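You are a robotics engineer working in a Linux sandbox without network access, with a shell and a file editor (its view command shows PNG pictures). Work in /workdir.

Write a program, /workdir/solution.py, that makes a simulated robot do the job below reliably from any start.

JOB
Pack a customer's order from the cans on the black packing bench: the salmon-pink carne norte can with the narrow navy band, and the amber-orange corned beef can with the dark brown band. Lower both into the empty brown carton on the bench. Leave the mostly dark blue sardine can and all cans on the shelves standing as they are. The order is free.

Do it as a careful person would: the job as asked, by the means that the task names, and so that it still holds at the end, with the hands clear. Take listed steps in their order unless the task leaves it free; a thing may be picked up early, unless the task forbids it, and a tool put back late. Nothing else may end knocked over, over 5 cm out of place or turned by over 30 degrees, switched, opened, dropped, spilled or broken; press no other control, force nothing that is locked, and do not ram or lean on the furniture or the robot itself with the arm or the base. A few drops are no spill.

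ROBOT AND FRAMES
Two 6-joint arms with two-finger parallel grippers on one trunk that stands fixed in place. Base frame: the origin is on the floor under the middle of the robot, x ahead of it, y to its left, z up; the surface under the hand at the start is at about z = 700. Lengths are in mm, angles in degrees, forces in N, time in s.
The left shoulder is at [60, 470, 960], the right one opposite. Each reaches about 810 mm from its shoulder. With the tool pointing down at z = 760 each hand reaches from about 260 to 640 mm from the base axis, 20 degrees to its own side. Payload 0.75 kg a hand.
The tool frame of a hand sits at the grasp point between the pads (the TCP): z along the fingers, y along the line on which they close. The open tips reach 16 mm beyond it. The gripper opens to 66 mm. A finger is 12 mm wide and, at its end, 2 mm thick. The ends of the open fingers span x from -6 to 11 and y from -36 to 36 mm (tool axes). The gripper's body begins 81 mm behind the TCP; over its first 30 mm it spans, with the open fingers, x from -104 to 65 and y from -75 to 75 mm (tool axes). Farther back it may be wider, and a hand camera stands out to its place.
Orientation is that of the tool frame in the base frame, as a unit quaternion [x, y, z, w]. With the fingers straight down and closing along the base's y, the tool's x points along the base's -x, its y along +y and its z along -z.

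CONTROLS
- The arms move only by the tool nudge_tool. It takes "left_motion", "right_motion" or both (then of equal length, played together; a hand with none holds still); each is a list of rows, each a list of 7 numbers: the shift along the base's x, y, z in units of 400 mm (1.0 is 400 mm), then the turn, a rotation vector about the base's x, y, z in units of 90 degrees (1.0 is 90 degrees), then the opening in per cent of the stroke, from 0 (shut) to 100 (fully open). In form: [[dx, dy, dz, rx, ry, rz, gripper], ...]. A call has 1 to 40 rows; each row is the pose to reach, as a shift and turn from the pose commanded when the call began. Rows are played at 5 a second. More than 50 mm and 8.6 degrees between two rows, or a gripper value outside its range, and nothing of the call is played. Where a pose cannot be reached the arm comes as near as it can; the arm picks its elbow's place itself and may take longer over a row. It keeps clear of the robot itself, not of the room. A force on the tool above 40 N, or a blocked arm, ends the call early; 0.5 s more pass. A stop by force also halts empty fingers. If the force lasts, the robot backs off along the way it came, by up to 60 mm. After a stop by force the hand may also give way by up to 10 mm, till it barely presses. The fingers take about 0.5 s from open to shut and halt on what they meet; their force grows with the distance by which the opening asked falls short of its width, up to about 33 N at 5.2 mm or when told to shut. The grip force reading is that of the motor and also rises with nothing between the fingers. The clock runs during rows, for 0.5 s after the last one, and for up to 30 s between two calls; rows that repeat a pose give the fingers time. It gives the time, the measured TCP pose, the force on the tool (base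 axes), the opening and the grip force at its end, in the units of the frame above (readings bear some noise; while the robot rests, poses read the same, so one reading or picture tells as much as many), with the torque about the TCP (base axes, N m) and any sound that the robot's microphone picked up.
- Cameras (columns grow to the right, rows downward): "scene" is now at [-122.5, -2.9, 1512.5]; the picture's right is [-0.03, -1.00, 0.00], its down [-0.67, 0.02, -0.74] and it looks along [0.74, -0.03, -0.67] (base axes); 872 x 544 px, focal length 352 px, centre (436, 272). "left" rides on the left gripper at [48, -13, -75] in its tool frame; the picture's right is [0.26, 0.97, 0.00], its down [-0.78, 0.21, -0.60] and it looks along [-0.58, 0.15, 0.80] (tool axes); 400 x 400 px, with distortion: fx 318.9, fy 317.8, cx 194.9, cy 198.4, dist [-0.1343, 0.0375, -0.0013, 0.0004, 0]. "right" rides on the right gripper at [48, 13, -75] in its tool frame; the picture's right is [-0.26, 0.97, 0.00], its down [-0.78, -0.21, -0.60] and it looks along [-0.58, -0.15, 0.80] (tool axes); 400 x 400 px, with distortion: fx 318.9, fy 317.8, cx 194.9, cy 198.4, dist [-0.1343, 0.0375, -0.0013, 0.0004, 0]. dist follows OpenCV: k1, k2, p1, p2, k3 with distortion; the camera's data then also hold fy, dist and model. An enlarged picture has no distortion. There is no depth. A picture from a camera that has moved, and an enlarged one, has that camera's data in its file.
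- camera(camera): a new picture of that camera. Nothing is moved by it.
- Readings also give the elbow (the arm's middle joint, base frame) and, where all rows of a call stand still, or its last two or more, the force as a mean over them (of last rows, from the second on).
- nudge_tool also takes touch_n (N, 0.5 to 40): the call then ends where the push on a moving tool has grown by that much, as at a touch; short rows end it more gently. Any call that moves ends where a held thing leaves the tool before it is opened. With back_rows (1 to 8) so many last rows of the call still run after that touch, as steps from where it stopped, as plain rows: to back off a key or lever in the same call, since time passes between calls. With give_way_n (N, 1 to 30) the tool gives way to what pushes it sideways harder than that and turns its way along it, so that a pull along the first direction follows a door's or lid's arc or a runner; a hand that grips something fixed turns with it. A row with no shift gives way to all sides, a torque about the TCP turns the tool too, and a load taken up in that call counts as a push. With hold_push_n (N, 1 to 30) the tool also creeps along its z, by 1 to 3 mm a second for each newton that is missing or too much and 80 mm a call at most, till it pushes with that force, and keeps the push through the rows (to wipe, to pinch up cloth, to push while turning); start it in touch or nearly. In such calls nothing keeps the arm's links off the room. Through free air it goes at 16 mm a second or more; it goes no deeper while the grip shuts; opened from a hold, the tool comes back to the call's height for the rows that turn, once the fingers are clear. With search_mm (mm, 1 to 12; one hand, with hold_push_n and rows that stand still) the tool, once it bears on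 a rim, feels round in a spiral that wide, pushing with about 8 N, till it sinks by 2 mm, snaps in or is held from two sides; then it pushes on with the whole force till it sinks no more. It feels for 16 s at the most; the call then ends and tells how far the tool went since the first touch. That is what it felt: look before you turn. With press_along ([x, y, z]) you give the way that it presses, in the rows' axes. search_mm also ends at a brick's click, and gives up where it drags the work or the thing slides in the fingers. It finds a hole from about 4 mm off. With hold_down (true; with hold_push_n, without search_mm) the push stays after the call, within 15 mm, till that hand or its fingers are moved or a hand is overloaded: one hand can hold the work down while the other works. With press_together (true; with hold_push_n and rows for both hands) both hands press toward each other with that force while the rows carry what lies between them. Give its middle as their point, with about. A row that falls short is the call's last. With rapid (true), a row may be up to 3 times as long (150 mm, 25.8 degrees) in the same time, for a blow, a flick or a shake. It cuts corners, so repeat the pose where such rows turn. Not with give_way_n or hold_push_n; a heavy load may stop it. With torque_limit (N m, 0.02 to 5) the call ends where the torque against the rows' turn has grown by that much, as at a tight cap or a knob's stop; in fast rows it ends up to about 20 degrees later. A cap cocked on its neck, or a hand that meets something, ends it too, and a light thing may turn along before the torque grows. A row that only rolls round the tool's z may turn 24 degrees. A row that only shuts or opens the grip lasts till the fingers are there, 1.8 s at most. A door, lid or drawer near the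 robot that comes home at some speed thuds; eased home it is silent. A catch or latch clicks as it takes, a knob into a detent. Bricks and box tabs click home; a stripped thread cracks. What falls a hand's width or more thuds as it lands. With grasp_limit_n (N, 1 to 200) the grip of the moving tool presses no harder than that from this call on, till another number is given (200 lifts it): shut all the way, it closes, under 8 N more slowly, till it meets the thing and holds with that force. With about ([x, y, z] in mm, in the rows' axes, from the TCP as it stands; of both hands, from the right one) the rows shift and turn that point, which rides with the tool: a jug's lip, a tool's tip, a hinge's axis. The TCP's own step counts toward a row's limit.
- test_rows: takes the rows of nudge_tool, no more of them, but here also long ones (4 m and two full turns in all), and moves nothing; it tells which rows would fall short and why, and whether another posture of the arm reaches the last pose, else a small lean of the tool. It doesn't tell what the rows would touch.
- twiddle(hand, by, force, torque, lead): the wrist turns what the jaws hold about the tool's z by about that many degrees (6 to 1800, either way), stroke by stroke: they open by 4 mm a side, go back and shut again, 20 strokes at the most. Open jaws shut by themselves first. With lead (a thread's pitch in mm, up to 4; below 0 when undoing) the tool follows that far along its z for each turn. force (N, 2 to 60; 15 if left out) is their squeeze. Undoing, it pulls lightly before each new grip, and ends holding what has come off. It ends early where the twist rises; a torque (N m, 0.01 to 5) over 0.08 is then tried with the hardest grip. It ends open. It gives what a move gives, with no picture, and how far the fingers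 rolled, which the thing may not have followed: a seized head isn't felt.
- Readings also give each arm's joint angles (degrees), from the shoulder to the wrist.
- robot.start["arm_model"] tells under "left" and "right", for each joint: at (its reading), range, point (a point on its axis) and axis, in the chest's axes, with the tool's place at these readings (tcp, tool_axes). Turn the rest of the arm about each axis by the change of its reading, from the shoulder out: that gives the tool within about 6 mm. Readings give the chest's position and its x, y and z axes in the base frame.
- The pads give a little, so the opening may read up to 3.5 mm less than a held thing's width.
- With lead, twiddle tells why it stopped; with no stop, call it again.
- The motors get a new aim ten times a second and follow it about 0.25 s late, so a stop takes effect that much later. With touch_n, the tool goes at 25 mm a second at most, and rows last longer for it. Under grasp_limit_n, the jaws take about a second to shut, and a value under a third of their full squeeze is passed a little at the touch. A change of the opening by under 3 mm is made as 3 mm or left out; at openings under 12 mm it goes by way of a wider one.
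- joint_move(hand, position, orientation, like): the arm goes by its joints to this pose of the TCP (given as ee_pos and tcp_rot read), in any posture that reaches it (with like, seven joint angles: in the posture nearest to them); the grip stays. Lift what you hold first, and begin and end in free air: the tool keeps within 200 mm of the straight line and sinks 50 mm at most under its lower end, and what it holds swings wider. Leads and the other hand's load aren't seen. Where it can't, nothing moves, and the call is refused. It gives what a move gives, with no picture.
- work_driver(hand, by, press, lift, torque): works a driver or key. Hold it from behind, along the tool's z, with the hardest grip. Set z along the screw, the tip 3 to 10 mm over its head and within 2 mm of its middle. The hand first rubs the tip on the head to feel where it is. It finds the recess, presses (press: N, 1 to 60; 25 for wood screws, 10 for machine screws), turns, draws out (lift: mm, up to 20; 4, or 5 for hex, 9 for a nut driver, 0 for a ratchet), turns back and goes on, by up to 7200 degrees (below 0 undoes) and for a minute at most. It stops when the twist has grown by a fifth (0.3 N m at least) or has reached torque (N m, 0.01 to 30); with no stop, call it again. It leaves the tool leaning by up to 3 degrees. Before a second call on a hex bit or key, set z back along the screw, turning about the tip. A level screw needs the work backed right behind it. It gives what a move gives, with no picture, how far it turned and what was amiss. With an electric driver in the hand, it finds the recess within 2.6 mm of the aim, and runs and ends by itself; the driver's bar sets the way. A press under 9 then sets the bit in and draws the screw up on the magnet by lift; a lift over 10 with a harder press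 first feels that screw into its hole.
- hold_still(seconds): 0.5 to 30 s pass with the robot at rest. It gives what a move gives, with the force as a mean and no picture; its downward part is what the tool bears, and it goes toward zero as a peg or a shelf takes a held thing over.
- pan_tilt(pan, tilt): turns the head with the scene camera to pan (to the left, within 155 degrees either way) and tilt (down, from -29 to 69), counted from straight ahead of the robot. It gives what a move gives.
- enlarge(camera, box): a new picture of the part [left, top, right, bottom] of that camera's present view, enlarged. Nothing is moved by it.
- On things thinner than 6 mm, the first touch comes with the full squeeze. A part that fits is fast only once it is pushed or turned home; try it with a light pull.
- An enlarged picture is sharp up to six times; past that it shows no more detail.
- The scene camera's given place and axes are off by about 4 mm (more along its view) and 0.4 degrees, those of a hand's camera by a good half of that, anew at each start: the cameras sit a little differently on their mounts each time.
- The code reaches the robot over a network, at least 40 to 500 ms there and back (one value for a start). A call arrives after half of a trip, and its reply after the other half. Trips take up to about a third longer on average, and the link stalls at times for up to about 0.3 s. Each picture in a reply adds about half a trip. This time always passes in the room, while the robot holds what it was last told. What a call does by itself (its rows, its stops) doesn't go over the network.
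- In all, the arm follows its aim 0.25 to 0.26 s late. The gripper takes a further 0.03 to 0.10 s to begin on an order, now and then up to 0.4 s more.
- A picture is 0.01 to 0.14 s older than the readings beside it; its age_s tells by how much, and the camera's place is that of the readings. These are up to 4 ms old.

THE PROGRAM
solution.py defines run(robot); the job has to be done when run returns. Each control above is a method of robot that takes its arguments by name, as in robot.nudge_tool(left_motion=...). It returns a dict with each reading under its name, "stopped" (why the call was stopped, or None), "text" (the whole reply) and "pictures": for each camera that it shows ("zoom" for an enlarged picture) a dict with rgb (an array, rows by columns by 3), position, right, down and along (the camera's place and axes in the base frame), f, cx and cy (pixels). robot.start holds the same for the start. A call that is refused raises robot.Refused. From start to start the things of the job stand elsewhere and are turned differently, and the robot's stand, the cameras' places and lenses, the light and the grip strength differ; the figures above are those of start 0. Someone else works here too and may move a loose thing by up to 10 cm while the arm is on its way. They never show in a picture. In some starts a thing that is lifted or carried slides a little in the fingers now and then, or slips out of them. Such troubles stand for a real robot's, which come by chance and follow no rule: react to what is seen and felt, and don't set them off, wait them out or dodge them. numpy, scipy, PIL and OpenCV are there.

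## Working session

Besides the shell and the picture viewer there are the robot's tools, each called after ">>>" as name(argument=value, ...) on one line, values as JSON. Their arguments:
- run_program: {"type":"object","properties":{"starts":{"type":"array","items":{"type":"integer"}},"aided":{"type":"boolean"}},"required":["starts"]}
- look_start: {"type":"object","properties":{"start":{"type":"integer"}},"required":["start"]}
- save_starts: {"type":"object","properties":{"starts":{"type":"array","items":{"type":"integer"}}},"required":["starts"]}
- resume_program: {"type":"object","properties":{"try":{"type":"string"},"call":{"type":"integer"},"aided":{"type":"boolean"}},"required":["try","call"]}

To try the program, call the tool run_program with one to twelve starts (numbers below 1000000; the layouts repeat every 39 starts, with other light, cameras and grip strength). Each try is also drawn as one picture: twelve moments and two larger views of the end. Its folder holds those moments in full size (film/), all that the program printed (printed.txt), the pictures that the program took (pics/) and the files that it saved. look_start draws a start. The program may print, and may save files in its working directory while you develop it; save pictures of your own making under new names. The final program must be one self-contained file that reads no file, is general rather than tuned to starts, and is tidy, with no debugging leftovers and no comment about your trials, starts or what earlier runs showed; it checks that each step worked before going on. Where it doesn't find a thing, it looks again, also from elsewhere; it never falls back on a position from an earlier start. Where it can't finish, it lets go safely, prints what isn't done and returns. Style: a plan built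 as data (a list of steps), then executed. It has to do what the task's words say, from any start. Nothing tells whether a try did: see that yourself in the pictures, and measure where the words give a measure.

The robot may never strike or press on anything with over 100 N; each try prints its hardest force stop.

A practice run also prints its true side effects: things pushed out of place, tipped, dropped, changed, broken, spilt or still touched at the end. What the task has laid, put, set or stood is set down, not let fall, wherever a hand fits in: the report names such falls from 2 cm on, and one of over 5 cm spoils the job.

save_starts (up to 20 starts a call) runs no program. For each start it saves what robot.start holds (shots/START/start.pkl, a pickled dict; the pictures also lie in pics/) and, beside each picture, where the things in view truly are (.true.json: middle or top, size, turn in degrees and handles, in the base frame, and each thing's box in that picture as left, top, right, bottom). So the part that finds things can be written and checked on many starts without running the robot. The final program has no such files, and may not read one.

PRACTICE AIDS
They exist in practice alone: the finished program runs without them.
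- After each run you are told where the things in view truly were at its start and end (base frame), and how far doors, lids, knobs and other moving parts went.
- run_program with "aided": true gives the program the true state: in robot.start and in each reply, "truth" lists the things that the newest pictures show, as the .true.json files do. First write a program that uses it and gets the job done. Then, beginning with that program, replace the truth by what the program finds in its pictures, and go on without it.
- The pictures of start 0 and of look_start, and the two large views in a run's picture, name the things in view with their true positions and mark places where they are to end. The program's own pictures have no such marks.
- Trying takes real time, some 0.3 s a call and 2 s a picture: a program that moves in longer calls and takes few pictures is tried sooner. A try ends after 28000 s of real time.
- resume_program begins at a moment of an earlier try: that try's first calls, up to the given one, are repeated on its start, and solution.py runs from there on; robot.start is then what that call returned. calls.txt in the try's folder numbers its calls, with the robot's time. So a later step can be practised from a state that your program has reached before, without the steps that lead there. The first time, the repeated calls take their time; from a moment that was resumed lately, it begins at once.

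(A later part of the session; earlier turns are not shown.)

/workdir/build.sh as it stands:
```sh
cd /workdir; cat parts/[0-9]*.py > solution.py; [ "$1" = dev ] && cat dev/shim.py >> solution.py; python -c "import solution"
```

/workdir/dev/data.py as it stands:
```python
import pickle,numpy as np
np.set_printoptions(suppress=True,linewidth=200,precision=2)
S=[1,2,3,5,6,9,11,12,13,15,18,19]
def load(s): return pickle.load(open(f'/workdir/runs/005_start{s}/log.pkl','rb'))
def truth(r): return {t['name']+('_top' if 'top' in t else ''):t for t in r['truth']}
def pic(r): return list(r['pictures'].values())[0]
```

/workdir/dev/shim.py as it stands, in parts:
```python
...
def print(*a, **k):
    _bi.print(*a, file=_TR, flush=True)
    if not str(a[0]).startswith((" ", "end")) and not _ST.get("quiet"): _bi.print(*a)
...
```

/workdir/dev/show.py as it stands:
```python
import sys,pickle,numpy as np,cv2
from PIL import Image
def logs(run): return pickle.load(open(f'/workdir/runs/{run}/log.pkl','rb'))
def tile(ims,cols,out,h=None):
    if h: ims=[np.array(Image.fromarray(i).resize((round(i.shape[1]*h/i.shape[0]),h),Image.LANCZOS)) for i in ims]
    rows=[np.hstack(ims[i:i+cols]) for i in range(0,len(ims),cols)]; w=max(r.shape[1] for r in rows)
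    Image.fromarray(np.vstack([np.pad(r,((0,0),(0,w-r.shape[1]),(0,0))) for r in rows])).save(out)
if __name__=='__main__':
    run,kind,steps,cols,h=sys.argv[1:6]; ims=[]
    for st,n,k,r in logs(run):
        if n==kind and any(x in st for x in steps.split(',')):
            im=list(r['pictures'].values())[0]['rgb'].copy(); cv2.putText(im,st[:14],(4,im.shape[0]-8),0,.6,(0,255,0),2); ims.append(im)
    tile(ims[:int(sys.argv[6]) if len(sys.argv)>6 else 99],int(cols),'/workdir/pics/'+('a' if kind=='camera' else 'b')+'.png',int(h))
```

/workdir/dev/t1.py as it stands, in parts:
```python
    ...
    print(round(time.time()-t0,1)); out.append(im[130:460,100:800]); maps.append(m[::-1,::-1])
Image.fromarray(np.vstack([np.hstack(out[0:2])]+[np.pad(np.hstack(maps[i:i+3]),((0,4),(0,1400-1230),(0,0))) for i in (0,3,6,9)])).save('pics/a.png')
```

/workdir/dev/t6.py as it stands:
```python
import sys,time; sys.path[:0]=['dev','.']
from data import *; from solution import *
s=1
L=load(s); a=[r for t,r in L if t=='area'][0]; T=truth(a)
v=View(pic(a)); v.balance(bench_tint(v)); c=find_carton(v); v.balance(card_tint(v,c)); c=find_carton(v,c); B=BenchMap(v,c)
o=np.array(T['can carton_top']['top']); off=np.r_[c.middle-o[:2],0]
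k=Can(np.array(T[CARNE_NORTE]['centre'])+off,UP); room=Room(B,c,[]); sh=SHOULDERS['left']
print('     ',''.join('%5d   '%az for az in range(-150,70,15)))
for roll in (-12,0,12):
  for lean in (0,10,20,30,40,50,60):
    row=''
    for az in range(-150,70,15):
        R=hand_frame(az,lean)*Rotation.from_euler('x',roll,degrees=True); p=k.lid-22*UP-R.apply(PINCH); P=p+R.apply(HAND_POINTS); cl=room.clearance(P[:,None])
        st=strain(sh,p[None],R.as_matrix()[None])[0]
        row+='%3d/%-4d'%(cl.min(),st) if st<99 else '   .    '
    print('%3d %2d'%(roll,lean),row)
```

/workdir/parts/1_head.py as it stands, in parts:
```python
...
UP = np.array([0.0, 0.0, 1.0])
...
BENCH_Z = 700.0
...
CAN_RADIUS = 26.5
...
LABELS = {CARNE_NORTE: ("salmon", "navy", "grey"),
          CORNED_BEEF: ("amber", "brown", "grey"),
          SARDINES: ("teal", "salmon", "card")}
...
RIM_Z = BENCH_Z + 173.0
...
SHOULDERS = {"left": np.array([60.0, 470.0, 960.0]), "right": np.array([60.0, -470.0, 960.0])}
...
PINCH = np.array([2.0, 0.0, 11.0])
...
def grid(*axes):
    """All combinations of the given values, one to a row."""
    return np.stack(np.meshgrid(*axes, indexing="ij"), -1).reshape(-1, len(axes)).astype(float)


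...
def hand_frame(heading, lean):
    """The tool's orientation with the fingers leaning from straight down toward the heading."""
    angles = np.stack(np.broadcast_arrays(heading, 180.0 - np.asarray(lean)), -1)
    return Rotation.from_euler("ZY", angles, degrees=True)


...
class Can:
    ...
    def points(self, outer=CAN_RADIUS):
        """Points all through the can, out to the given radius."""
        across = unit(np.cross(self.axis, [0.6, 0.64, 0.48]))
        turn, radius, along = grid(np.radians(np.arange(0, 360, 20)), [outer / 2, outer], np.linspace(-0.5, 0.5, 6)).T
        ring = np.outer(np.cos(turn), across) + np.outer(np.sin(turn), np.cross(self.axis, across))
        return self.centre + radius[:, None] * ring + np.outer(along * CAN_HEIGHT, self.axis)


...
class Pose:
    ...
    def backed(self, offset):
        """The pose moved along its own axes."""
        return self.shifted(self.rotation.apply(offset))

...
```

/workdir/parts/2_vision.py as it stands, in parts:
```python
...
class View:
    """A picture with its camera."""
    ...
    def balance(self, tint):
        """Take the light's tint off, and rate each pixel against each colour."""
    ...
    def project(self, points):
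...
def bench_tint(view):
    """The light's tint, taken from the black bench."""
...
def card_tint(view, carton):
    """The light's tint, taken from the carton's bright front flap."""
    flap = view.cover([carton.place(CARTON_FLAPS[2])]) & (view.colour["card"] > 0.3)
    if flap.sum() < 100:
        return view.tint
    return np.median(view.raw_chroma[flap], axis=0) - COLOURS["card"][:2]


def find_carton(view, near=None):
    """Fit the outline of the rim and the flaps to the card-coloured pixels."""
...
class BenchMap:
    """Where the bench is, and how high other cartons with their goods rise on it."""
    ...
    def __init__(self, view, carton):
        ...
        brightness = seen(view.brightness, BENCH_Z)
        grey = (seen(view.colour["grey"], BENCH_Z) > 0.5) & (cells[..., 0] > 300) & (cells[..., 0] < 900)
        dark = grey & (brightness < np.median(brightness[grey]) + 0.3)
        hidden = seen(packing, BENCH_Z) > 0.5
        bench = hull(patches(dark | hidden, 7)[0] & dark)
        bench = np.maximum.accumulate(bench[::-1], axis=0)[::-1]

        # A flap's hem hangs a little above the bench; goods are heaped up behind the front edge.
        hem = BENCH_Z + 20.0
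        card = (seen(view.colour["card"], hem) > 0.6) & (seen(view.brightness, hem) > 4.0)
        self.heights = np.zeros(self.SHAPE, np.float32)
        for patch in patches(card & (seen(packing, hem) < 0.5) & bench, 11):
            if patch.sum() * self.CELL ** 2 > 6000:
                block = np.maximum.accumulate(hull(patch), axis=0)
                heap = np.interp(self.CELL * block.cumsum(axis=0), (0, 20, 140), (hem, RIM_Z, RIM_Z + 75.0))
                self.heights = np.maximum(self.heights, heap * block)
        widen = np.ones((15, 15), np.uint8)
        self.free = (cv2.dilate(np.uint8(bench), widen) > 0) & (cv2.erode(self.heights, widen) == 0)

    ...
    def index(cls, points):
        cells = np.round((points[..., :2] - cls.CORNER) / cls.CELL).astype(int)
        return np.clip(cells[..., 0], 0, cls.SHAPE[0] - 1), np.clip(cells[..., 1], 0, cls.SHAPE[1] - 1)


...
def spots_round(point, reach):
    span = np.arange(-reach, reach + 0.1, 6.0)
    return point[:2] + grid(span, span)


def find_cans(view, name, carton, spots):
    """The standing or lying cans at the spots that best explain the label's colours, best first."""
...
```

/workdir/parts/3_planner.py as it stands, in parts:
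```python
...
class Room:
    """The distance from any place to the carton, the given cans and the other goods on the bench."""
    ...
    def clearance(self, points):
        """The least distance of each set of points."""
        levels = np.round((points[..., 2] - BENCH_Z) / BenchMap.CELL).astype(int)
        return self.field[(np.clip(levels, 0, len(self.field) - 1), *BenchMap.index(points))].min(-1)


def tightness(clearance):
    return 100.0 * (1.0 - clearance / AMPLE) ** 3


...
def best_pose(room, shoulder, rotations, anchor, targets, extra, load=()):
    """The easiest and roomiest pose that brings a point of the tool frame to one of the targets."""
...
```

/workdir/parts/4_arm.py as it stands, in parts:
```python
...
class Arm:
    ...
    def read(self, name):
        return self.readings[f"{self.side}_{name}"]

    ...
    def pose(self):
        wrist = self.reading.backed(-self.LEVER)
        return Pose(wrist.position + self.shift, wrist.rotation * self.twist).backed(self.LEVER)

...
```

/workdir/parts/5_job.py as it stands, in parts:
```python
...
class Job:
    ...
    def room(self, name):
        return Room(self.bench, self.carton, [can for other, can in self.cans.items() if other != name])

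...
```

```bash
cd /workdir; cat runs/007_start0/printed.txt | cut -c1-170 | head -120; ls shots | head -50
```

```text
survey carne norte can t0
   t4.9 go [ 290.  620. 1080.] az30 l0 err [-2.7 -1.   4.8] F [-9.9 -7.6 -8.3] w 66.0/0  
   t9.2 go [ 290. -620. 1080.] az-30 l0 err [-2.9  0.1 -0.3] F [-9.1  7.9 -7.4] w 66.0/0  
   carton [435.9 -19.4] -0.5 1.25 {'corne': '[ 512. -373.  744.] 0.61', 'carne': '[550. 280. 744.] 0.69', 'sardi': '[549. 443. 744.] 0.50'}
look_closer carne norte can t11
   t19.8 go [473.1 308.  943. ] az-20 l10 err [-0.1  4.3 -1. ] F [-19.9   7.6  -4.6] w 66.0/0  
   lid score 0.98 d [-11.4 -14.5   1. ] tilt [3.7 3.5]
   calib twist [-2.6 -0.9 -0.6] shift [ 0.5  1.1 -1.1]
choose_grip carne norte can t20
   grip [549.3 280.6 777.1] az-40 l15 clr 32 cost 12
line_up carne norte can t20
   t23.2 go [541.9 286.8 923. ] az-40 l15 err [ 0.6 -2.5 -2.1] F [ 9.1 -4.   4.2] w 66.0/0  
   t25.2 go [541.9 286.8 825. ] az-40 l15 err [-1.7  1.5  8.6] F [ 5.3 -2.9  6.8] w 66.0/0  
   lid score 0.18 d [ -1.  -13.4  13.5] tilt [-0.6 -4.6]
The carne norte can: it is no longer where it was.
   fingers 100.0 w 66.0/0 [539.5 288.5 831.8] az-40 l16 [ 4.  -3.   5.7] 
   t29.9 go [539.5 288.5 953. ] az-40 l16 err [  0.6   1.  -26.3] F [-3.2  0.7 -9.7] w 66.0/0  
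   t34.1 go [ 290.  620. 1080.] az30 l0 err [ 5.6 -3.3 14.7] F [  0.5  -1.4 -10.3] w 66.0/0  
survey carne norte can t34
   carton [435.9 -19. ] -0.5 1.25 {'corne': '[ 512. -373.  744.] 0.61', 'carne': '[471.  258.5 744. ] 0.69', 'sardi': '[549. 443. 744.] 0.50'}
look_closer carne norte can t36
   t44.4 go [400.2 299.4 943. ] az-30 l10 err [-5.8  4.8  7.9] F [-14.8   7.5  -2.5] w 66.0/0  
   lid score 1.00 d [-13.2 -10.9   1.8] tilt [4.9 1.5]
   calib twist [-2.3 -1.  -0.6] shift [ 0.4  1.2 -2.4]
choose_grip carne norte can t44
   grip [470.6 259.3 777.1] az-65 l15 clr 29 cost 14
line_up carne norte can t44
   t48.2 go [466.5 268.1 923. ] az-65 l15 err [ 0.4 -2.6  2.7] F [ 0.2 -0.4  6.1] w 66.0/0  
   t50.5 go [466.5 268.1 825. ] az-65 l15 err [ 2.8 -1.9  2.3] F [ 3.9 -2.   6.7] w 66.0/0  
   t51.8 go [466.5 268.1 827.3] az-65 l15 err [-2.   1.4 -5. ] F [ 7.7 -3.6  3.3] w 66.0/0  
   lid score 0.98 d [13.2 -5.4  1.7] tilt [1.8 1.2]
   calib twist [-2.9 -0.2  1.9] shift [-13.4   3.5  -3.4]
   t53.5 go [466.5 268.1 825. ] az-65 l15 err [-3.1  1.5 -0.6] F [-15.8   6.8   0.7] w 66.0/0  
   t54.8 go [466.5 268.1 824.4] az-65 l15 err [ 0.1 -0.2 -0.6] F [-15.8   7.7   1.5] w 66.0/0  
   lid score 0.98 d [-0.6  0.2 -0. ] tilt [ 0.9 -0.1]
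   calib twist [-3.4 -0.6  2.3] shift [-15.3   3.9  -3.8]
grasp carne norte can t55
   t56.6 go [470.6 259.3 821.8] az-65 l15 err [1.1 0.1 0. ] F [-16.8   8.4   0.8] w 66.0/0  
   t57.8 go [470.6 259.3 808.8] az-65 l15 err [ 3.1 -0.8  3.8] F [3.4 0.3 5.9] w 66.0/0  
   t59.0 go [470.6 259.3 799.6] az-65 l15 err [ 0.9  0.3 -0.6] F [ 5.2 -1.8  6.3] w 66.0/0  
   t60.2 go [470.6 259.3 786.1] az-65 l15 err [ 0.5  0.1 -0.2] F [ 5.1 -1.7  7.1] w 66.0/0  
   t61.5 go [470.6 259.3 777.1] az-65 l16 err [ 0.2 -0.2  1.1] F [ 3.4 -0.9  6.2] w 66.0/0  
   lid score 0.93 d [ 1.2  1.5 -0.4] tilt [ 0.  -0.1]
   fingers 0.0 w 52.4/33 [470.4 259.2 777.6] az-65 l15 [ 8.  -1.5  8. ] 
   lid score 0.93 d [ 0.4  1.  -0.7] tilt [-0.3  0.3]
lift carne norte can t64
   t68.5 go [470.4 259.2 978. ] az-65 l15 err [ -2.1  -0.3 -27.7] F [ -0.7   1.4 -11.3] w 52.4/33  
   t69.7 go [470.4 259.2 978. ] az-65 l15 err [ 0.7 -1.7 -0.1] F [ -1.7  -0.4 -12. ] w 52.4/33  
   lid score 0.87 d [ 0.  -0.4  0.2] tilt [-0.1  0.5]
carry carne norte can t70
   setdown [439.4  41.2 782.6] az-25 l15 clr 20 cost 6 rel [ 4.5 60. ]
   t74.5 go [414.4  41.4 978. ] az-25 l15 err [-0.3  2.1 18. ] F [-18.2  24.7 -11. ] w 52.4/34  
   t75.8 go [414.4  41.4 978. ] az-25 l15 err [ 0.5 -2.1  5.9] F [ 1.  -2.4  4.5] w 52.4/33  
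   lid score 0.78 d [ 0.5 -0.2 -0.8] tilt [-0.8  0. ]
   head score 0.49 d [  7.9 -19.1   0. ]
   calib twist [-0.6 -3.4  2.5] shift [-11.7  -3.2  -6.9]
lower carne norte can t76
   t80.3 go [439.4  41.2 882.6] az-25 l15 err [-5.1  6.5 -5. ] F [-16.6  18.   -1.1] w 52.4/33  
   t81.5 go [439.4  41.2 877.6] az-25 l14 err [ 0.8 -0.8  0.2] F [-17.7  20.6  -4.7] w 52.4/33  
   lid score 0.93 d [ 0.1 -0.1  0.1] tilt [0.2 0.5]
   head score 0.45 d [-1.9  2.6  0. ]
   calib twist [-0.9 -2.8  2.5] shift [-12.5  -2.3  -6.4]
   t83.8 go [439.4  41.2 859.8] az-25 l14 err [ 1.2 -0.9  2.8] F [-6.4  7.4  2.1] w 52.4/33  
   t85.0 go [439.4  41.2 844.6] az-25 l14 err [ 2.  -2.5  3.1] F [ 4.6 -4.8  5.1] w 52.4/33  
   t86.3 go [439.4  41.2 829.6] az-25 l14 err [ 0.1 -0.3 -0. ] F [ 3.7 -5.2  4.9] w 52.4/33  
   t87.6 go [439.4  41.2 811.6] az-25 l14 err [-0.4  0.6 -1.4] F [ 4.1 -3.8  4.4] w 52.4/33  
   t88.9 go [439.4  41.2 796.6] az-25 l14 err [-0.2  0.6 -1.5] F [-3.1  4.3  3.5] w 52.4/33  
   t90.2 go [439.4  41.2 790.1] az-25 l14 err [-0.3  0.7 -0.5] F [-7.1  9.4  3.2] w 52.4/33  
   t91.4 go [439.4  41.2 784.5] az-25 l14 err [-0.1  0.1 -1.2] F [-10.   11.9   2.2] w 52.4/33  
   t92.6 go [439.4  41.2 778.3] az-25 l14 err [0.  0.1 0.1] F [-5.4  7.2  2.9] w 52.4/33  
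   t93.8 go [439.4  41.2 773.4] az-25 l14 err [ 0.9 -0.9  4.9] F [-2.4  2.6  7.6] w 52.4/33  
release carne norte can t94
   lid score 0.93 d [-0.6  0.4  0.2] tilt [-0.6  0. ]
   fingers 100.0 w 66.0/0 [439.8  39.8 777.8] az-25 l14 [ 3.8 -4.   0.8] 
   t98.7 go [439.8  39.8 822.8] az-25 l14 err [ -4.    5.9 -23.3] F [-0.6  2.2 -8.5] w 66.0/0  
   t99.9 go [439.8  39.8 822.8] az-25 l12 err [ 1.2 -0.2  0.6] F [-1.3  3.1 -9.2] w 66.0/0  
   lid score 0.97 d [-2.7 -1.4 -4.6] tilt [ 2.7 -0.9]
   t102.5 go [441.   39.6 953. ] az-25 l15 err [ 5.2 -5.5  1.8] F [-2.4  3.  -9.6] w 66.0/0  
   t107.9 go [ 290.  620. 1080.] az30 l0 err [-0.9 -0.7 28.7] F [ -9.6  -7.4 -11.4] w 66.0/0  
   carton [435.9 -19. ] -0.5 1.25 {'corne': '[ 512. -373.  744.] 0.61', 'carne': '[437.2  39.3 743.5] 0.97', 'sardi': '[549. 443. 744.] 0.50'}
survey corned beef can t108
   carton [435.9 -19.4] -0.5 1.27 {'carne': '[437.2  39.3 743.5] 0.97', 'corne': '[ 511.5 -373.   744. ] 0.61', 'sardi': '[549. 443. 744.] 0.50'}
look_closer corned beef can t110
   t117.0 go [ 430.9 -387.2  943. ] az10 l10 err [-1.  -2.4  3.1] F [-15.9  -4.2  -4.3] w 66.0/0  
   lid score 0.95 d [ 4.4 -9.1 -2.1] tilt [-1.6  1.9]
   calib twist [-1.4  0.4 -0.4] shift [-0.3  0.8  2.5]
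choose_grip corned beef can t117
   grip [ 510.9 -373.7  777.1] az50 l15 clr 32 cost 19
line_up corned beef can t117
   t121.0 go [ 504.7 -381.1  923. ] az50 l15 err [1.4 1.4 2.2] F [0.9 1.1 5.7] w 66.0/0  
   t123.2 go [ 504.7 -381.1  825. ] az50 l15 err [ 1.7 -0.   1. ] F [ 3.4 -0.3  6.3] w 66.0/0  
   lid score 0.92 d [-3.9 -2.4 -1.6] tilt [-0.4 -1. ]
   calib twist [-1.1  0.9 -0.4] shift [3.8 5.4 4.6]
   t125.0 go [ 504.7 -381.1  825. ] az50 l15 err [-1.9  1.9 -3. ] F [7.  1.3 3.5] w 66.0/0  
   lid score 0.90 d [-0.  -0.7 -0.3] tilt [-0.8 -0.5]
   calib twist [-1.3  1.4 -0.3] shift [6.  7.2 5.5]
grasp corned beef can t125
   t126.8 go [ 510.9 -373.7  820.4] az50 l14 err [-3.3 -3.5 -1.1] F [-15.9  -2.2   2.6] w 66.0/0  
   t128.0 go [ 510.9 -373.7  817.3] az50 l14 err [ 1.2 -0.7 -0.8] F [-15.4  -2.8   2.5] w 66.0/0  
   t129.3 go [ 510.9 -373.7  803.5] az50 l14 err [3.1 0.4 3.8] F [-0.1 -1.4  5.8] w 66.0/0  
   t130.6 go [ 510.9 -373.7  794.2] az50 l15 err [ 1.2  0.3 -0.1] F [3.7 0.1 6.2] w 66.0/0  
   t131.8 go [ 510.9 -373.7  781.1] az50 l15 err [-0.5  0.4  1.7] F [4.5 0.4 5.7] w 66.0/0  
   t133.1 go [ 510.9 -373.7  777.1] az50 l15 err [-1.3  0.5 -1.3] F [-1.9  0.4  5.1] w 66.0/0  
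   lid score 0.92 d [-0.1  0.6 -0. ] tilt [-0.9 -0.4]
   fingers 0.0 w 52.2/33 [ 509.6 -373.3  775.5] az50 l14 [-6.4 -1.4  7.1] 
   lid score 0.93 d [-0.4  0.8  0.1] tilt [-0.8  0.1]
lift corned beef can t136
   t140.1 go [ 509.6 -373.3  978. ] az50 l14 err [ -1.   -0.2 -24.5] F [ -0.4  -0.5 -11. ] w 52.2/33  
   t141.3 go [ 509.6 -373.3  978. ] az50 l14 err [1.8 0.1 0.1] F [  0.    0.2 -11.5] w 52.2/33  
   lid score 0.85 d [-0.3  0.2  1.5] tilt [ 0.1 -0.4]
carry corned beef can t141
   setdown [456.8 -78.8 778.6] az0 l15 clr 16 cost 14 rel [ 23.5 -60.2]
   t147.0 go [431.8 -78.6 978. ] az0 l15 err [-0.9 -1.6 15.8] F [-14.2 -20.   -8.7] w 52.0/32  
   t148.3 go [431.8 -78.6 978. ] az0 l15 err [-0.   3.  -2.1] F [6.4 9.4 4.9] w 52.0/33  
   lid score 0.78 d [ 0.3 -1.6 -4. ] tilt [-1.5 -0.3]
   head score 0.56 d [ -2.6 -10.1   0. ]
   calib twist [ 0.7  1.9 -0.2] shift [5.  3.8 5.7]
lower corned beef can t148
   t152.7 go [456.8 -78.8 878.6] az0 l15 err [-2.9 -4.   1.2] F [-15.  -15.4  -0.7] w 52.0/32  
   lid score 0.93 d [ 0.  -0.2  0.2] tilt [ 0.7 -0.2]
0
1
10
11
12
13
14
15
16
17
18
19
2
3
4
5
6
7
8
9
```

View /workdir/runs/007_start0/film.png

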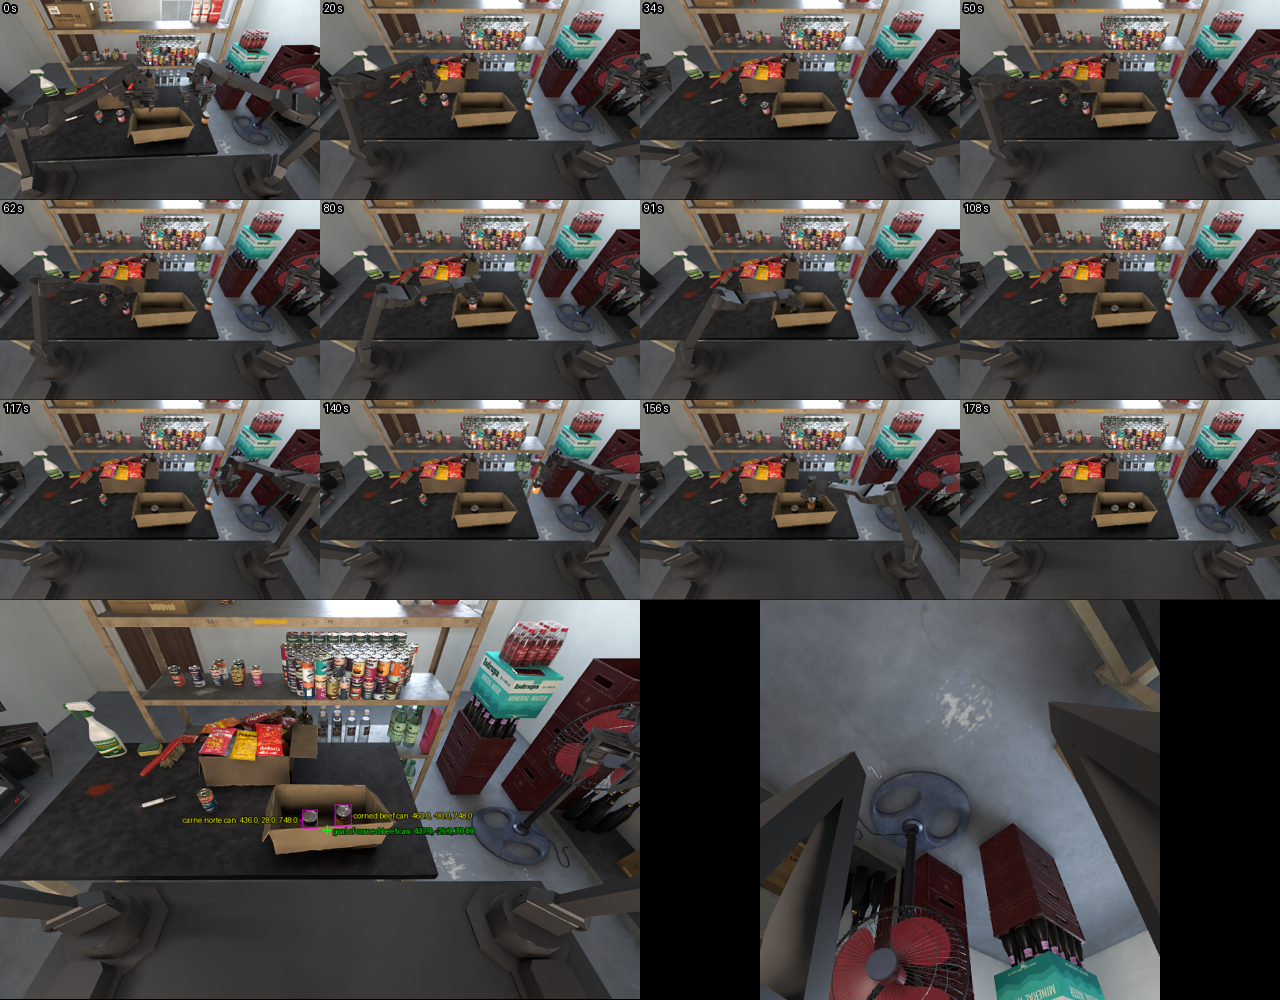

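```bash
cd /workdir; python - <<'E'
import re
p='parts/2_vision.py'; s=open(p).read()
s=s.replace("hem = BENCH_Z + 20.0","hem = BENCH_Z + 30.0").replace("(0, 20, 140), (hem, RIM_Z, RIM_Z + 75.0)","(0, 44, 140), (hem, RIM_Z - 15.0, RIM_Z + 75.0)")
open(p,'w').write(s)
E
sh build.sh; python dev/t6.py; python - <<'E'
import json,glob,numpy as np
for s in range(20):
    f=glob.glob(f'/workdir/shots/{s}/**/*scene*.true.json',recursive=True)[0]; T=json.load(open(f))
    T=T if isinstance(T,list) else T.get('things',T)
    d={t['name']+('_top' if 'top' in t else ''):t for t in T}
    o=np.array(d['can carton_top']['top'][:2]) if 'can carton_top' in d else None
    print(s,o,{k[:6]:(np.array(v['centre'][:2])-o).round().tolist() for k,v in d.items() if 'centre' in v and o is not None and k!='can carton'})
E
```

```text
       -150    -135    -120    -105     -90     -75     -60     -45     -30     -15       0      15      30      45      60   
-12  0   0/50    0/33    0/23    0/18    0/19    0/26    0/42    0/69     .       .       .       .       .       .       .    
-12 10    .      8/59    5/32    0/17    0/9     0/5     0/5     0/8     0/17    0/37    0/74     .       .       .       .    
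-12 20    .       .     12/46    0/18    0/7     0/3     0/1     0/0     0/0     0/2     0/13    0/46     .       .       .    
-12 30    .       .     17/69    4/24    0/13    0/10    0/15    0/21    0/12    0/4     0/4     0/15    0/65     .       .    
-12 40    .       .       .      5/33    0/25    0/31    0/57    0/98    0/77    0/35    0/18    0/16    0/44     .       .    
-12 50    .       .       .      8/47    4/44    0/70     .       .       .       .      0/58    0/34    0/43     .       .    
-12 60    .       .       .     11/67    4/66     .       .       .       .       .       .      0/64    0/54     .       .    
  0  0    .       .       .       .       .       .       .       .       .       .       .       .       .       .       .    
  0 10    .       .       .       .      0/77    0/52    0/36    0/27    0/22    0/22    0/27    0/36    0/52    0/77     .    
  0 20    .       .       .       .      0/49    0/18    0/5     0/1     0/0     0/0     0/1     0/5     0/18    0/49     .    
  0 30    .       .       .       .      0/36    0/10    0/4     0/5     0/11    0/11    0/5     0/4     0/10    0/36     .    
  0 40    .       .       .       .      8/35    0/17    0/19    0/36    0/72    0/72    0/36    0/19    0/17    0/35     .    
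  0 50    .       .       .       .      8/43    0/36    0/58     .       .       .       .      0/58    0/36    0/43     .    
  0 60    .       .       .       .      8/59    5/63     .       .       .       .       .       .      0/63    0/59     .    
 12  0    .       .       .       .       .       .       .       .       .       .      4/69    4/42    0/26    0/19    0/18  
 12 10    .       .       .       .       .       .       .      0/74    0/37    0/17    0/8     0/5     0/5     0/9     0/17  
 12 20    .       .       .       .       .       .      4/46    0/13    0/2     0/0     0/0     0/1     0/3     0/7     0/18  
 12 30    .       .       .       .       .      8/65    4/15    0/4     0/4     0/12    0/21    0/15    0/10    0/13    0/24  
 12 40    .       .       .       .       .      9/44    4/16    0/18    0/35    0/77    0/98    0/57    0/31    0/25    0/33  
 12 50    .       .       .       .       .     11/43    5/34    0/58     .       .       .       .      0/70    0/44    0/47  
 12 60    .       .       .       .       .      8/54    4/64     .       .       .       .       .       .      0/66    0/67  
0 [436. -26.] {'carne ': [114.0, 294.0], 'corned': [74.0, -353.0], 'can ca': [88.0, 20.0]}
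1 [486.  24.] {'carne ': [132.0, 211.0], 'corned': [94.0, -269.0], 'can ca': [88.0, 20.0]}
2 [436. -26.] {'carne ': [89.0, 250.0], 'corned': [201.0, -310.0], 'can ca': [88.0, 20.0]}
3 [486. -76.] {'carne ': [147.0, 359.0], 'corned': [162.0, -244.0], 'can ca': [-25.0, 188.0]}
4 [436. -26.] {'carne ': [81.0, 343.0], 'corned': [193.0, -309.0], 'can ca': [88.0, 20.0]}
5 [436. -27.] {'carne ': [180.0, 251.0], 'corned': [216.0, -313.0], 'can ca': [-25.0, 189.0], 'marker': [144.0, 677.0]}
6 [386. -26.] {'carne ': [152.0, 241.0], 'corned': [148.0, -262.0], 'can ca': [4.0, -191.0], 'corn c': [310.0, 231.0], 'snack ': [230.0, 319.0], 'cheese': [295.0, 314.0]}
7 [386. -26.] {'carne ': [106.0, 344.0], 'corned': [184.0, -337.0], 'can ca': [88.0, 20.0]}
8 None {}
9 [437.  23.] {'carne ': [84.0, 284.0], 'corned': [155.0, -328.0], 'can ca': [3.0, -191.0]}
10 [386. -26.] {'carne ': [83.0, 348.0], 'corned': [167.0, -251.0], 'can ca': [88.0, 20.0]}
11 [386. -77.] {'carne ': [161.0, 213.0], 'corned': [91.0, -343.0], 'can ca': [88.0, 21.0]}
12 [486. -26.] {'carne ': [102.0, 350.0], 'corned': [80.0, -252.0], 'can ca': [88.0, 20.0]}
13 [436. -26.] {'carne ': [145.0, 232.0], 'corned': [113.0, -256.0], 'can ca': [88.0, 20.0]}
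14 [386. -27.] {'carne ': [94.0, 278.0], 'corned': [152.0, -345.0], 'can ca': [88.0, 21.0]}
15 [486. -77.] {'carne ': [170.0, 264.0], 'corned': [163.0, -275.0], 'can ca': [-25.0, 189.0], 'marker': [144.0, 677.0]}
16 [437.  23.] {'carne ': [72.0, 310.0], 'corned': [178.0, -346.0], 'can ca': [87.0, 21.0]}
17 [436. -27.] {'carne ': [145.0, 344.0], 'corned': [205.0, -249.0], 'can ca': [-25.0, 189.0], 'marker': [144.0, 677.0]}
18 [387.  23.] {'carne ': [77.0, 330.0], 'corned': [234.0, -278.0], 'can ca': [87.0, 21.0]}
19 [436. -26.] {'carne ': [174.0, 331.0], 'corned': [166.0, -343.0], 'can ca': [-25.0, 188.0], 'marker': [144.0, 676.0]}
```

```bash
cd /workdir; cat > dev/t7.py <<'E'
import sys,time; sys.path[:0]=['dev','.']
from data import *; from solution import *
def setup(s):
    L=load(s); a=[r for t,r in L if t=='area'][0]
    v=View(pic(a)); v.balance(bench_tint(v)); c=find_carton(v); v.balance(card_tint(v,c)); c=find_carton(v,c); return v,c,BenchMap(v,c)
if __name__=='__main__':
  rolls=eval(sys.argv[2]); depths=eval(sys.argv[3])
  for s in eval(sys.argv[1]):
    v,c,B=setup(s); sard=Can(np.r_[c.middle+[114,460],744],UP); room=Room(B,c,[sard]); sh=SHOULDERS['left']
    print('start',s,c.middle)
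    h,l,r=grid(np.arange(-180,180,7.5),np.arange(0,56,5),rolls).T
    R=hand_frame(h,l)*Rotation.from_euler('x',r[:,None],degrees=True)
    for y in (130,160,190,220,250):
        row=''
        for x in (40,80,110,135,155,175):
            p=np.r_[c.middle+[x,y],744.]; k=Can(p,UP)
            if room.clearance(k.points(CAN_RADIUS-3))<1: row+=' '*24; continue
            T=np.array([k.lid-d*UP for d in depths])
            g=best_pose(room,sh,R,PINCH,T,np.zeros(len(T)))
            if g is None: row+='%-24s'%'none'; continue
            i=(R*g.pose.rotation.inv()).magnitude().argmin()
            row+='%-24s'%('%d/%d h%d l%d r%d d%d'%(g.clearance,g.cost-tightness(g.clearance),h[i],l[i],r[i],round(788-g.pose.backed(PINCH).position[2])))
        print(y,row)
E
python dev/t7.py "[1,2,11]" "[0]" "[22]"; python dev/t7.py "[1,2,11]" "[-10,0,10]" "[14]"
```

```text
start 1 [492.12  25.25]
130 0/0 h-30 l15 r0 d22                                                     0/3 h-15 l30 r0 d22     0/7 h-45 l35 r0 d22     0/13 h-30 l35 r0 d22    
160                                                                         0/1 h-30 l25 r0 d22     0/3 h-15 l30 r0 d22     0/8 h-37 l35 r0 d22     
190                                                                         0/0 h-7 l25 r0 d22      8/34 h-75 l50 r0 d22    8/27 h-67 l40 r0 d22    
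220                                                 12/59 h-112 l15 r0 d22  12/22 h-82 l40 r0 d22   19/12 h-67 l35 r0 d22   11/3 h-37 l30 r0 d22    
250 28/9 h-90 l20 r0 d22    26/8 h-90 l20 r0 d22    24/8 h-82 l25 r0 d22    23/10 h-75 l30 r0 d22   22/1 h-45 l25 r0 d22    23/2 h-15 l25 r0 d22    
start 2 [428.5 -32. ]
130 0/0 h-45 l10 r0 d22                                                     0/0 h-45 l25 r0 d22     0/2 h-52 l30 r0 d22     0/5 h-37 l30 r0 d22     
160                                                                         0/0 h-37 l20 r0 d22     0/0 h-45 l25 r0 d22     4/14 h-75 l35 r0 d22    
190                                                                         8/40 h-97 l55 r0 d22    8/17 h-82 l40 r0 d22    8/4 h-22 l20 r0 d22     
220                                                 20/24 h-127 l15 r0 d22  14/13 h-97 l30 r0 d22   16/3 h-67 l25 r0 d22    14/1 h-7 l20 r0 d22     
250 28/8 h-90 l20 r0 d22    28/7 h-90 l20 r0 d22    23/5 h-90 l15 r0 d22    26/6 h-90 l20 r0 d22    21/0 h-37 l15 r0 d22    26/0 h0 l20 r0 d22      
start 11 [391.62 -79.62]
130 0/0 h-45 l10 r0 d22                                                     0/0 h-52 l25 r0 d22     0/2 h-22 l30 r0 d22     0/4 h-37 l30 r0 d22     
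160                                                                         0/0 h-37 l20 r0 d22     0/0 h-52 l25 r0 d22     4/14 h-30 l20 r0 d22    
190                                                                         8/26 h-105 l45 r0 d22   12/19 h-97 l25 r0 d22   11/3 h-67 l30 r0 d22    
220                                                 20/16 h-127 l15 r0 d22  21/17 h-112 l25 r0 d22  19/3 h-75 l25 r0 d22    19/5 h-7 l15 r0 d22     
250 27/7 h-90 l20 r0 d22    29/6 h-90 l20 r0 d22    23/4 h-90 l15 r0 d22    26/5 h-97 l10 r0 d22    23/0 h-45 l20 r0 d22    28/0 h-7 l20 r0 d22     
start 1 [492.12  25.25]
130 0/0 h-45 l10 r-10 d14                                                   0/2 h-30 l30 r-10 d14   0/6 h-30 l35 r10 d14    0/12 h-37 l35 r-10 d14  
160                                                                         0/1 h-37 l25 r-10 d14   0/3 h-22 l30 r10 d14    8/35 h-22 l25 r10 d14   
190                                                                         0/0 h-22 l25 r-10 d14   14/45 h-97 l35 r-10 d14 11/13 h-15 l25 r10 d14  
220                                                 17/25 h-127 l10 r-10 d1414/23 h-67 l45 r10 d14  19/11 h-67 l35 r0 d14   16/2 h-22 l30 r10 d14   
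250 25/5 h-82 l15 r10 d14   28/6 h-90 l15 r0 d14    23/2 h30 l0 r10 d14     21/0 h0 l15 r10 d14     29/0 h-7 l20 r10 d14    32/1 h0 l25 r10 d14     
start 2 [428.5 -32. ]
130 0/0 h-30 l10 r10 d14                                                    0/0 h-37 l25 r-10 d14   0/2 h-15 l25 r10 d14    4/22 h-37 l25 r10 d14   
160                                                                         0/0 h-45 l20 r-10 d14   5/40 h-22 l10 r10 d14   8/2 h-22 l25 r10 d14    
190                                                                         16/37 h-142 l10 r-10 d1411/9 h-97 l25 r-10 d14  17/2 h-15 l20 r10 d14   
220                                                 20/17 h-127 l15 r-10 d1421/14 h-120 l15 r-10 d1419/1 h0 l10 r10 d14     23/0 h-7 l20 r10 d14    
250 23/3 h-82 l10 r10 d14   29/5 h-90 l15 r10 d14   23/1 h30 l0 r10 d14     25/0 h15 l5 r10 d14     28/0 h-15 l15 r10 d14   30/0 h0 l20 r0 d14      
start 11 [391.62 -79.62]
130 0/0 h-60 l10 r-10 d14                                                   0/0 h-45 l25 r-10 d14   0/2 h-37 l30 r-10 d14   4/16 h-37 l25 r10 d14   
160                                                                         0/0 h-30 l20 r10 d14    4/30 h-22 l10 r10 d14   9/8 h-22 l20 r10 d14    
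190                                                                         16/27 h-142 l10 r-10 d1416/14 h-112 l25 r-10 d1421/6 h-15 l15 r10 d14   
220                                                 20/14 h-127 l15 r-10 d1424/13 h-120 l20 r-10 d1420/3 h-75 l25 r0 d14    23/0 h-7 l20 r10 d14    
250 22/2 h-82 l10 r10 d14   26/4 h-90 l15 r0 d14    23/2 h30 l0 r10 d14     25/0 h0 l5 r10 d14      31/0 h-15 l15 r10 d14   31/0 h-7 l20 r0 d14     
```

```bash
cd /workdir; cat > dev/t8.py <<'E'
import sys; sys.path[:0]=['dev','.']
from t7 import *; from show import *
ims=[]
for s in (2,1):
    v,c,B=setup(s); room=Room(B,c,[])
    H=700+4*(room.field==0).sum(0).astype(float)
    i,j=BenchMap.index(c.middle+np.array([[-170,-420],[420,560]]))
    h=H[i[0]:i[1],j[0]:j[1]][::-1,::-1]
    im=cv2.applyColorMap(np.uint8(np.clip((h-700)/260*255,0,255)),cv2.COLORMAP_TURBO)[...,::-1]
    ims.append(cv2.resize(im,None,fx=3,fy=3,interpolation=0))
    px=v.project(np.c_[c.middle+[[420,480],[-20,-20]],[900,700]]).astype(int)
    ims.append(np.uint8(v.rgb[max(px[0,1],0):px[1,1],max(px[0,0],0):px[1,0]+40]))
    for y in (60,100,130,160,200,300): print(s,y,[int(B.heights[BenchMap.index(c.middle+[x,y])]) for x in range(180,300,10)])
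tile(ims,2,'pics/a.png',360)
E
python dev/t8.py
```

```text
2 60 [0, 0, 0, 0, 0, 0, 0, 0, 0, 0, 0, 0]
2 100 [0, 0, 0, 0, 0, 0, 0, 0, 0, 0, 0, 0]
2 130 [0, 0, 0, 0, 0, 0, 0, 741, 764, 799, 823, 858]
2 160 [0, 0, 0, 0, 0, 764, 788, 823, 846, 865, 873, 884]
2 200 [0, 0, 0, 0, 753, 788, 811, 846, 861, 873, 880, 891]
2 300 [0, 0, 0, 753, 776, 811, 834, 861, 869, 880, 888, 899]
1 60 [0, 0, 0, 0, 0, 0, 0, 0, 0, 0, 0, 0]
1 100 [0, 0, 0, 0, 0, 0, 0, 0, 0, 0, 0, 0]
1 130 [0, 0, 0, 0, 0, 0, 0, 0, 0, 0, 0, 0]
1 160 [0, 0, 0, 0, 0, 0, 0, 0, 0, 0, 0, 764]
1 200 [0, 0, 0, 0, 0, 741, 764, 799, 823, 858, 865, 876]
1 300 [0, 0, 0, 741, 764, 799, 823, 858, 865, 876, 884, 895]
```

View /workdir/pics/a.png

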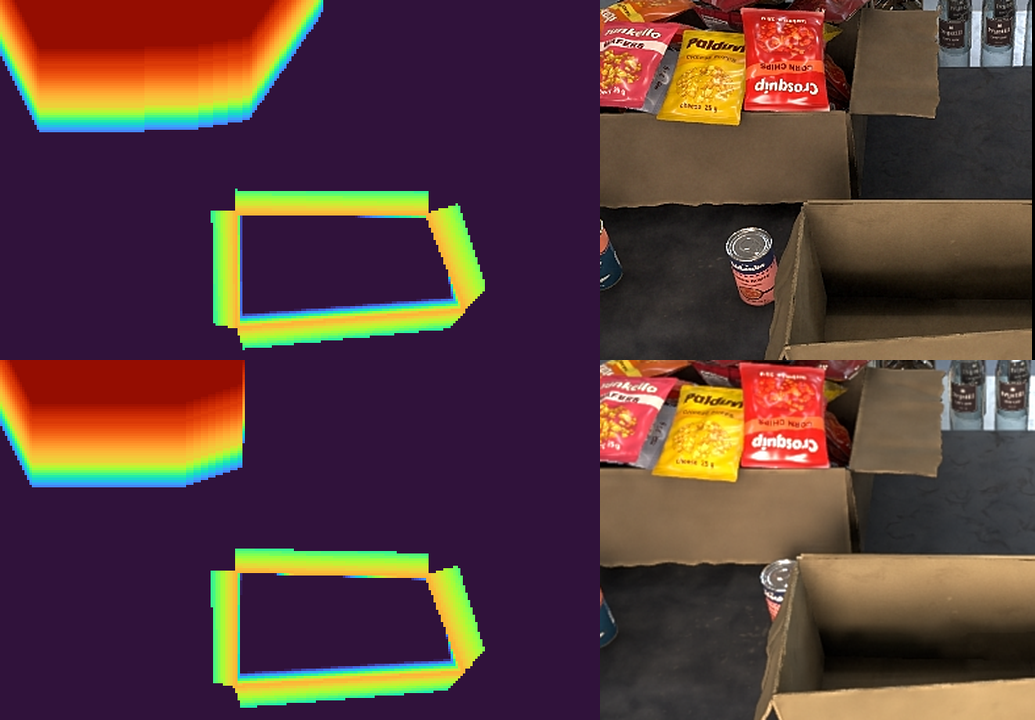

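```bash
cd /workdir; cat > dev/t9.py <<'E'
import sys,glob,os; sys.path[:0]=['dev','.']
from data import *; from show import *; from solution import *
for run in ['007_start0','007_start3','007_start5','007_start9']+['008_start%d'%s for s in (1,2,4,6,7,8,11,15)]:
    L=[e for e in logs(run) if e[1]!='fit']
    a=[e for e in L if e[1]=='enlarge'][0][3]; v=View(pic(a)); v.balance(bench_tint(v)); c=find_carton(v); t=card_tint(v,c); v.balance(t); c=find_carton(v,c)
    out=[]
    for st,n,k,r in L:
        if n=='enlarge' and st.startswith('carry') and k['box'][2]-k['box'][0]>200:
            c2=find_carton(View(pic(r),t),c); out.append('hover %s %.1f %.2f/%.2f'%((c2.middle-c.middle).round(),c2.yaw-c.yaw,c2.score,c.score))
        if n=='camera' and st.startswith('look_closer'):
            name=st.split(' ',1)[1]; h=View(pic(r)); bt=bench_tint(h)
            fing=np.zeros((400,400),bool); fing[330:,:]=h.brightness[330:]<4.3
            h.balance(bt); T=truth(r)
            if name not in T: continue
            p=np.array(T[name]['centre']); sc=[]
            for nm in LABELS:
                f=find_cans(h,nm,c,spots_round(p,110)); sc.append('%.2f%s'%(f[0].score,'' if f[0].standing else 'L') if f else '-')
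            out.append('%s %s tint %s low %s'%(name[:5],sc,bt.round(2),np.median(h.raw_chroma[fing],0).round(2)))
    print(run,' | '.join(out))
E
python dev/t9.py
```

```text
007_start0 carne ['0.44', '-', '0.02'] tint [ 0.09 -0.03] low [ 0.11 -0.08] | carne ['0.42', '-', '-'] tint [ 0.08 -0.01] low [0.05 0.01] | hover [-0.  0.] 0.1 1.19/1.25 | corne ['0.24L', '0.30', '0.25L'] tint [0.04 0.01] low [0.04 0.01] | hover [0. 0.] 0.0 1.20/1.25
007_start3 carne ['0.64', '-', '0.46'] tint [-0.   -0.04] low [ 0.   -0.07] | hover [-1.  1.] 0.5 1.03/1.10 | corne ['0.09L', '-', '0.15L'] tint [ 0.02 -0.08] low [-0.02 -0.03] | corne ['0.07L', '-', '0.07L'] tint [ 0.01 -0.07] low [-0.01 -0.06] | corne ['0.10L', '-', '0.09L'] tint [ 0.01 -0.07] low [-0.02 -0.06]
007_start5 carne ['0.62', '-', '0.01'] tint [0.02 0.06] low [0.04 0.02] | hover [-0.  0.] 0.2 1.08/1.16 | corne ['0.09', '0.40', '0.24L'] tint [0.02 0.04] low [ 0.06 -0.02] | hover [-0.  0.] 0.1 1.11/1.16
007_start9 carne ['0.42', '-', '0.03'] tint [0.02 0.01] low [ 0.08 -0.08] | hover [0. 0.] 0.2 1.14/1.20 | corne ['0.13L', '0.35', '0.16L'] tint [ 0.05 -0.02] low [ 0.08 -0.05] | corne ['0.19', '0.37', '0.20'] tint [ 0.04 -0.  ] low [ 0.07 -0.05] | hover [-0. -0.] -0.1 1.17/1.20
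008_start1 carne ['0.47', '-', '0.06'] tint [ 0.06 -0.01] low [ 0.1  -0.08] | carne ['0.43', '-', '0.11'] tint [ 0.05 -0.  ] low [ 0.07 -0.05] | carne ['0.44', '-', '0.12'] tint [ 0.05 -0.  ] low [ 0.07 -0.06]
008_start2 carne ['0.53', '-', '0.09'] tint [ 0.05 -0.04] low [ 0.04 -0.04]
008_start4 carne ['0.43', '-', '-'] tint [ 0.06 -0.04] low [ 0.06 -0.07] | carne ['0.44', '-', '-'] tint [ 0.06 -0.04] low [ 0.05 -0.03]
008_start6 carne ['0.49', '-', '0.04'] tint [ 0.04 -0.04] low [ 0.11 -0.12]
008_start7 carne ['0.53', '-', '0.04'] tint [ 0.04 -0.06] low [ 0.1  -0.16] | carne ['0.52', '-', '0.30'] tint [ 0.03 -0.04] low [ 0.1  -0.15]
008_start8 carne ['0.62', '-', '-'] tint [ 0.07 -0.03] low [ 0.08 -0.08]
008_start11 carne ['0.55', '-', '-'] tint [ 0.11 -0.07] low [ 0.12 -0.12]
008_start15 carne ['0.64', '-', '0.14'] tint [ 0.12 -0.11] low [ 0.15 -0.14] | carne ['0.59', '-', '0.11'] tint [ 0.13 -0.11] low [ 0.15 -0.16]
```

```bash
cd /workdir; grep -n -A7 "survey corned" runs/007_start3/printed.txt | cut -c1-200 | head -40; python dev/show.py 007_start3 camera "look_closer corn" 3 400
```

```text
65:survey corned beef can t78
66-   carton [494.4 -74.1] -1.8 1.11 {'carne': '[495.2 -16.2 745.5] 0.92', 'sardi': '[608.5 387.5 744. ] 0.56', 'corne': '[555.5  25.  726.5] lying 0.46'}
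67-look_closer corned beef can t79
68-   t87.7 go [449.1 106.9 943. ] az-50 l0 err [ 0.5  3.6 -3.7] F [-18.3  17.8  -5. ] w 66.0/0  
69-   lid score 0.35 d [-54.  -61.6 -29.3] tilt [-5.8  0.5]
70-The corned beef can: the hand camera does not show it where the head saw it.
71-   fingers 100.0 w 66.0/0 [449.7 110.1 939.5] az-50 l0 [-14.9  15.   -4.3] 
72-   t95.1 go [ 290.  620. 1080.] az30 l0 err [ 0.2 -3.7  2.8] F [-8.  -7.  -8.7] w 66.0/0  
73:survey corned beef can t95
74-   carton [494.  -74.1] -1.6 1.11 {'carne': '[495.2 -16.2 745.5] 0.92', 'sardi': '[608.5 387.5 744. ] 0.56', 'corne': '[555.   25.  726.5] lying 0.46'}
75-look_closer corned beef can t96
76-   t104.7 go [428.4 131.  943. ] az-50 l5 err [ 0.1  5.3 -1.7] F [-14.2  13.8  -3.9] w 66.0/0  
77-   lid score 0.53 d [-69.9 -14.7  13. ] tilt [9.9 0.7]
78-The corned beef can: the hand camera does not show it where the head saw it.
79-   fingers 100.0 w 66.0/0 [428.7 135.8 941.5] az-50 l5 [-11.7  10.7  -2.1] 
80-   t112.0 go [ 290.  620. 1080.] az30 l0 err [-0.3 -5.4  1.9] F [-4.9 -4.1 -4.6] w 66.0/0  
81:survey corned beef can t112
82-   carton [494.  -74.1] -1.6 1.11 {'carne': '[495.2 -16.2 745.5] 0.92', 'sardi': '[608.5 387.5 744. ] 0.56', 'corne': '[555.   25.5 726.5] lying 0.46'}
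83-look_closer corned beef can t113
84-   t121.3 go [428.4 131.5 943. ] az-50 l5 err [-0.7  5.8 -2.7] F [-13.8  14.7  -3.1] w 66.0/0  
85-   lid score 0.53 d [-67.8 -19.5  10.6] tilt [10.1  1.3]
86-The corned beef can: the hand camera does not show it where the head saw it.
87-   fingers 100.0 w 66.0/0 [427.8 136.8 940.5] az-49 l5 [-12.3  11.1  -2.4] 
88-   t128.5 go [ 290.  620. 1080.] az30 l0 err [-0.3 -5.   3. ] F [-8.  -6.4 -8.8] w 66.0/0  
```

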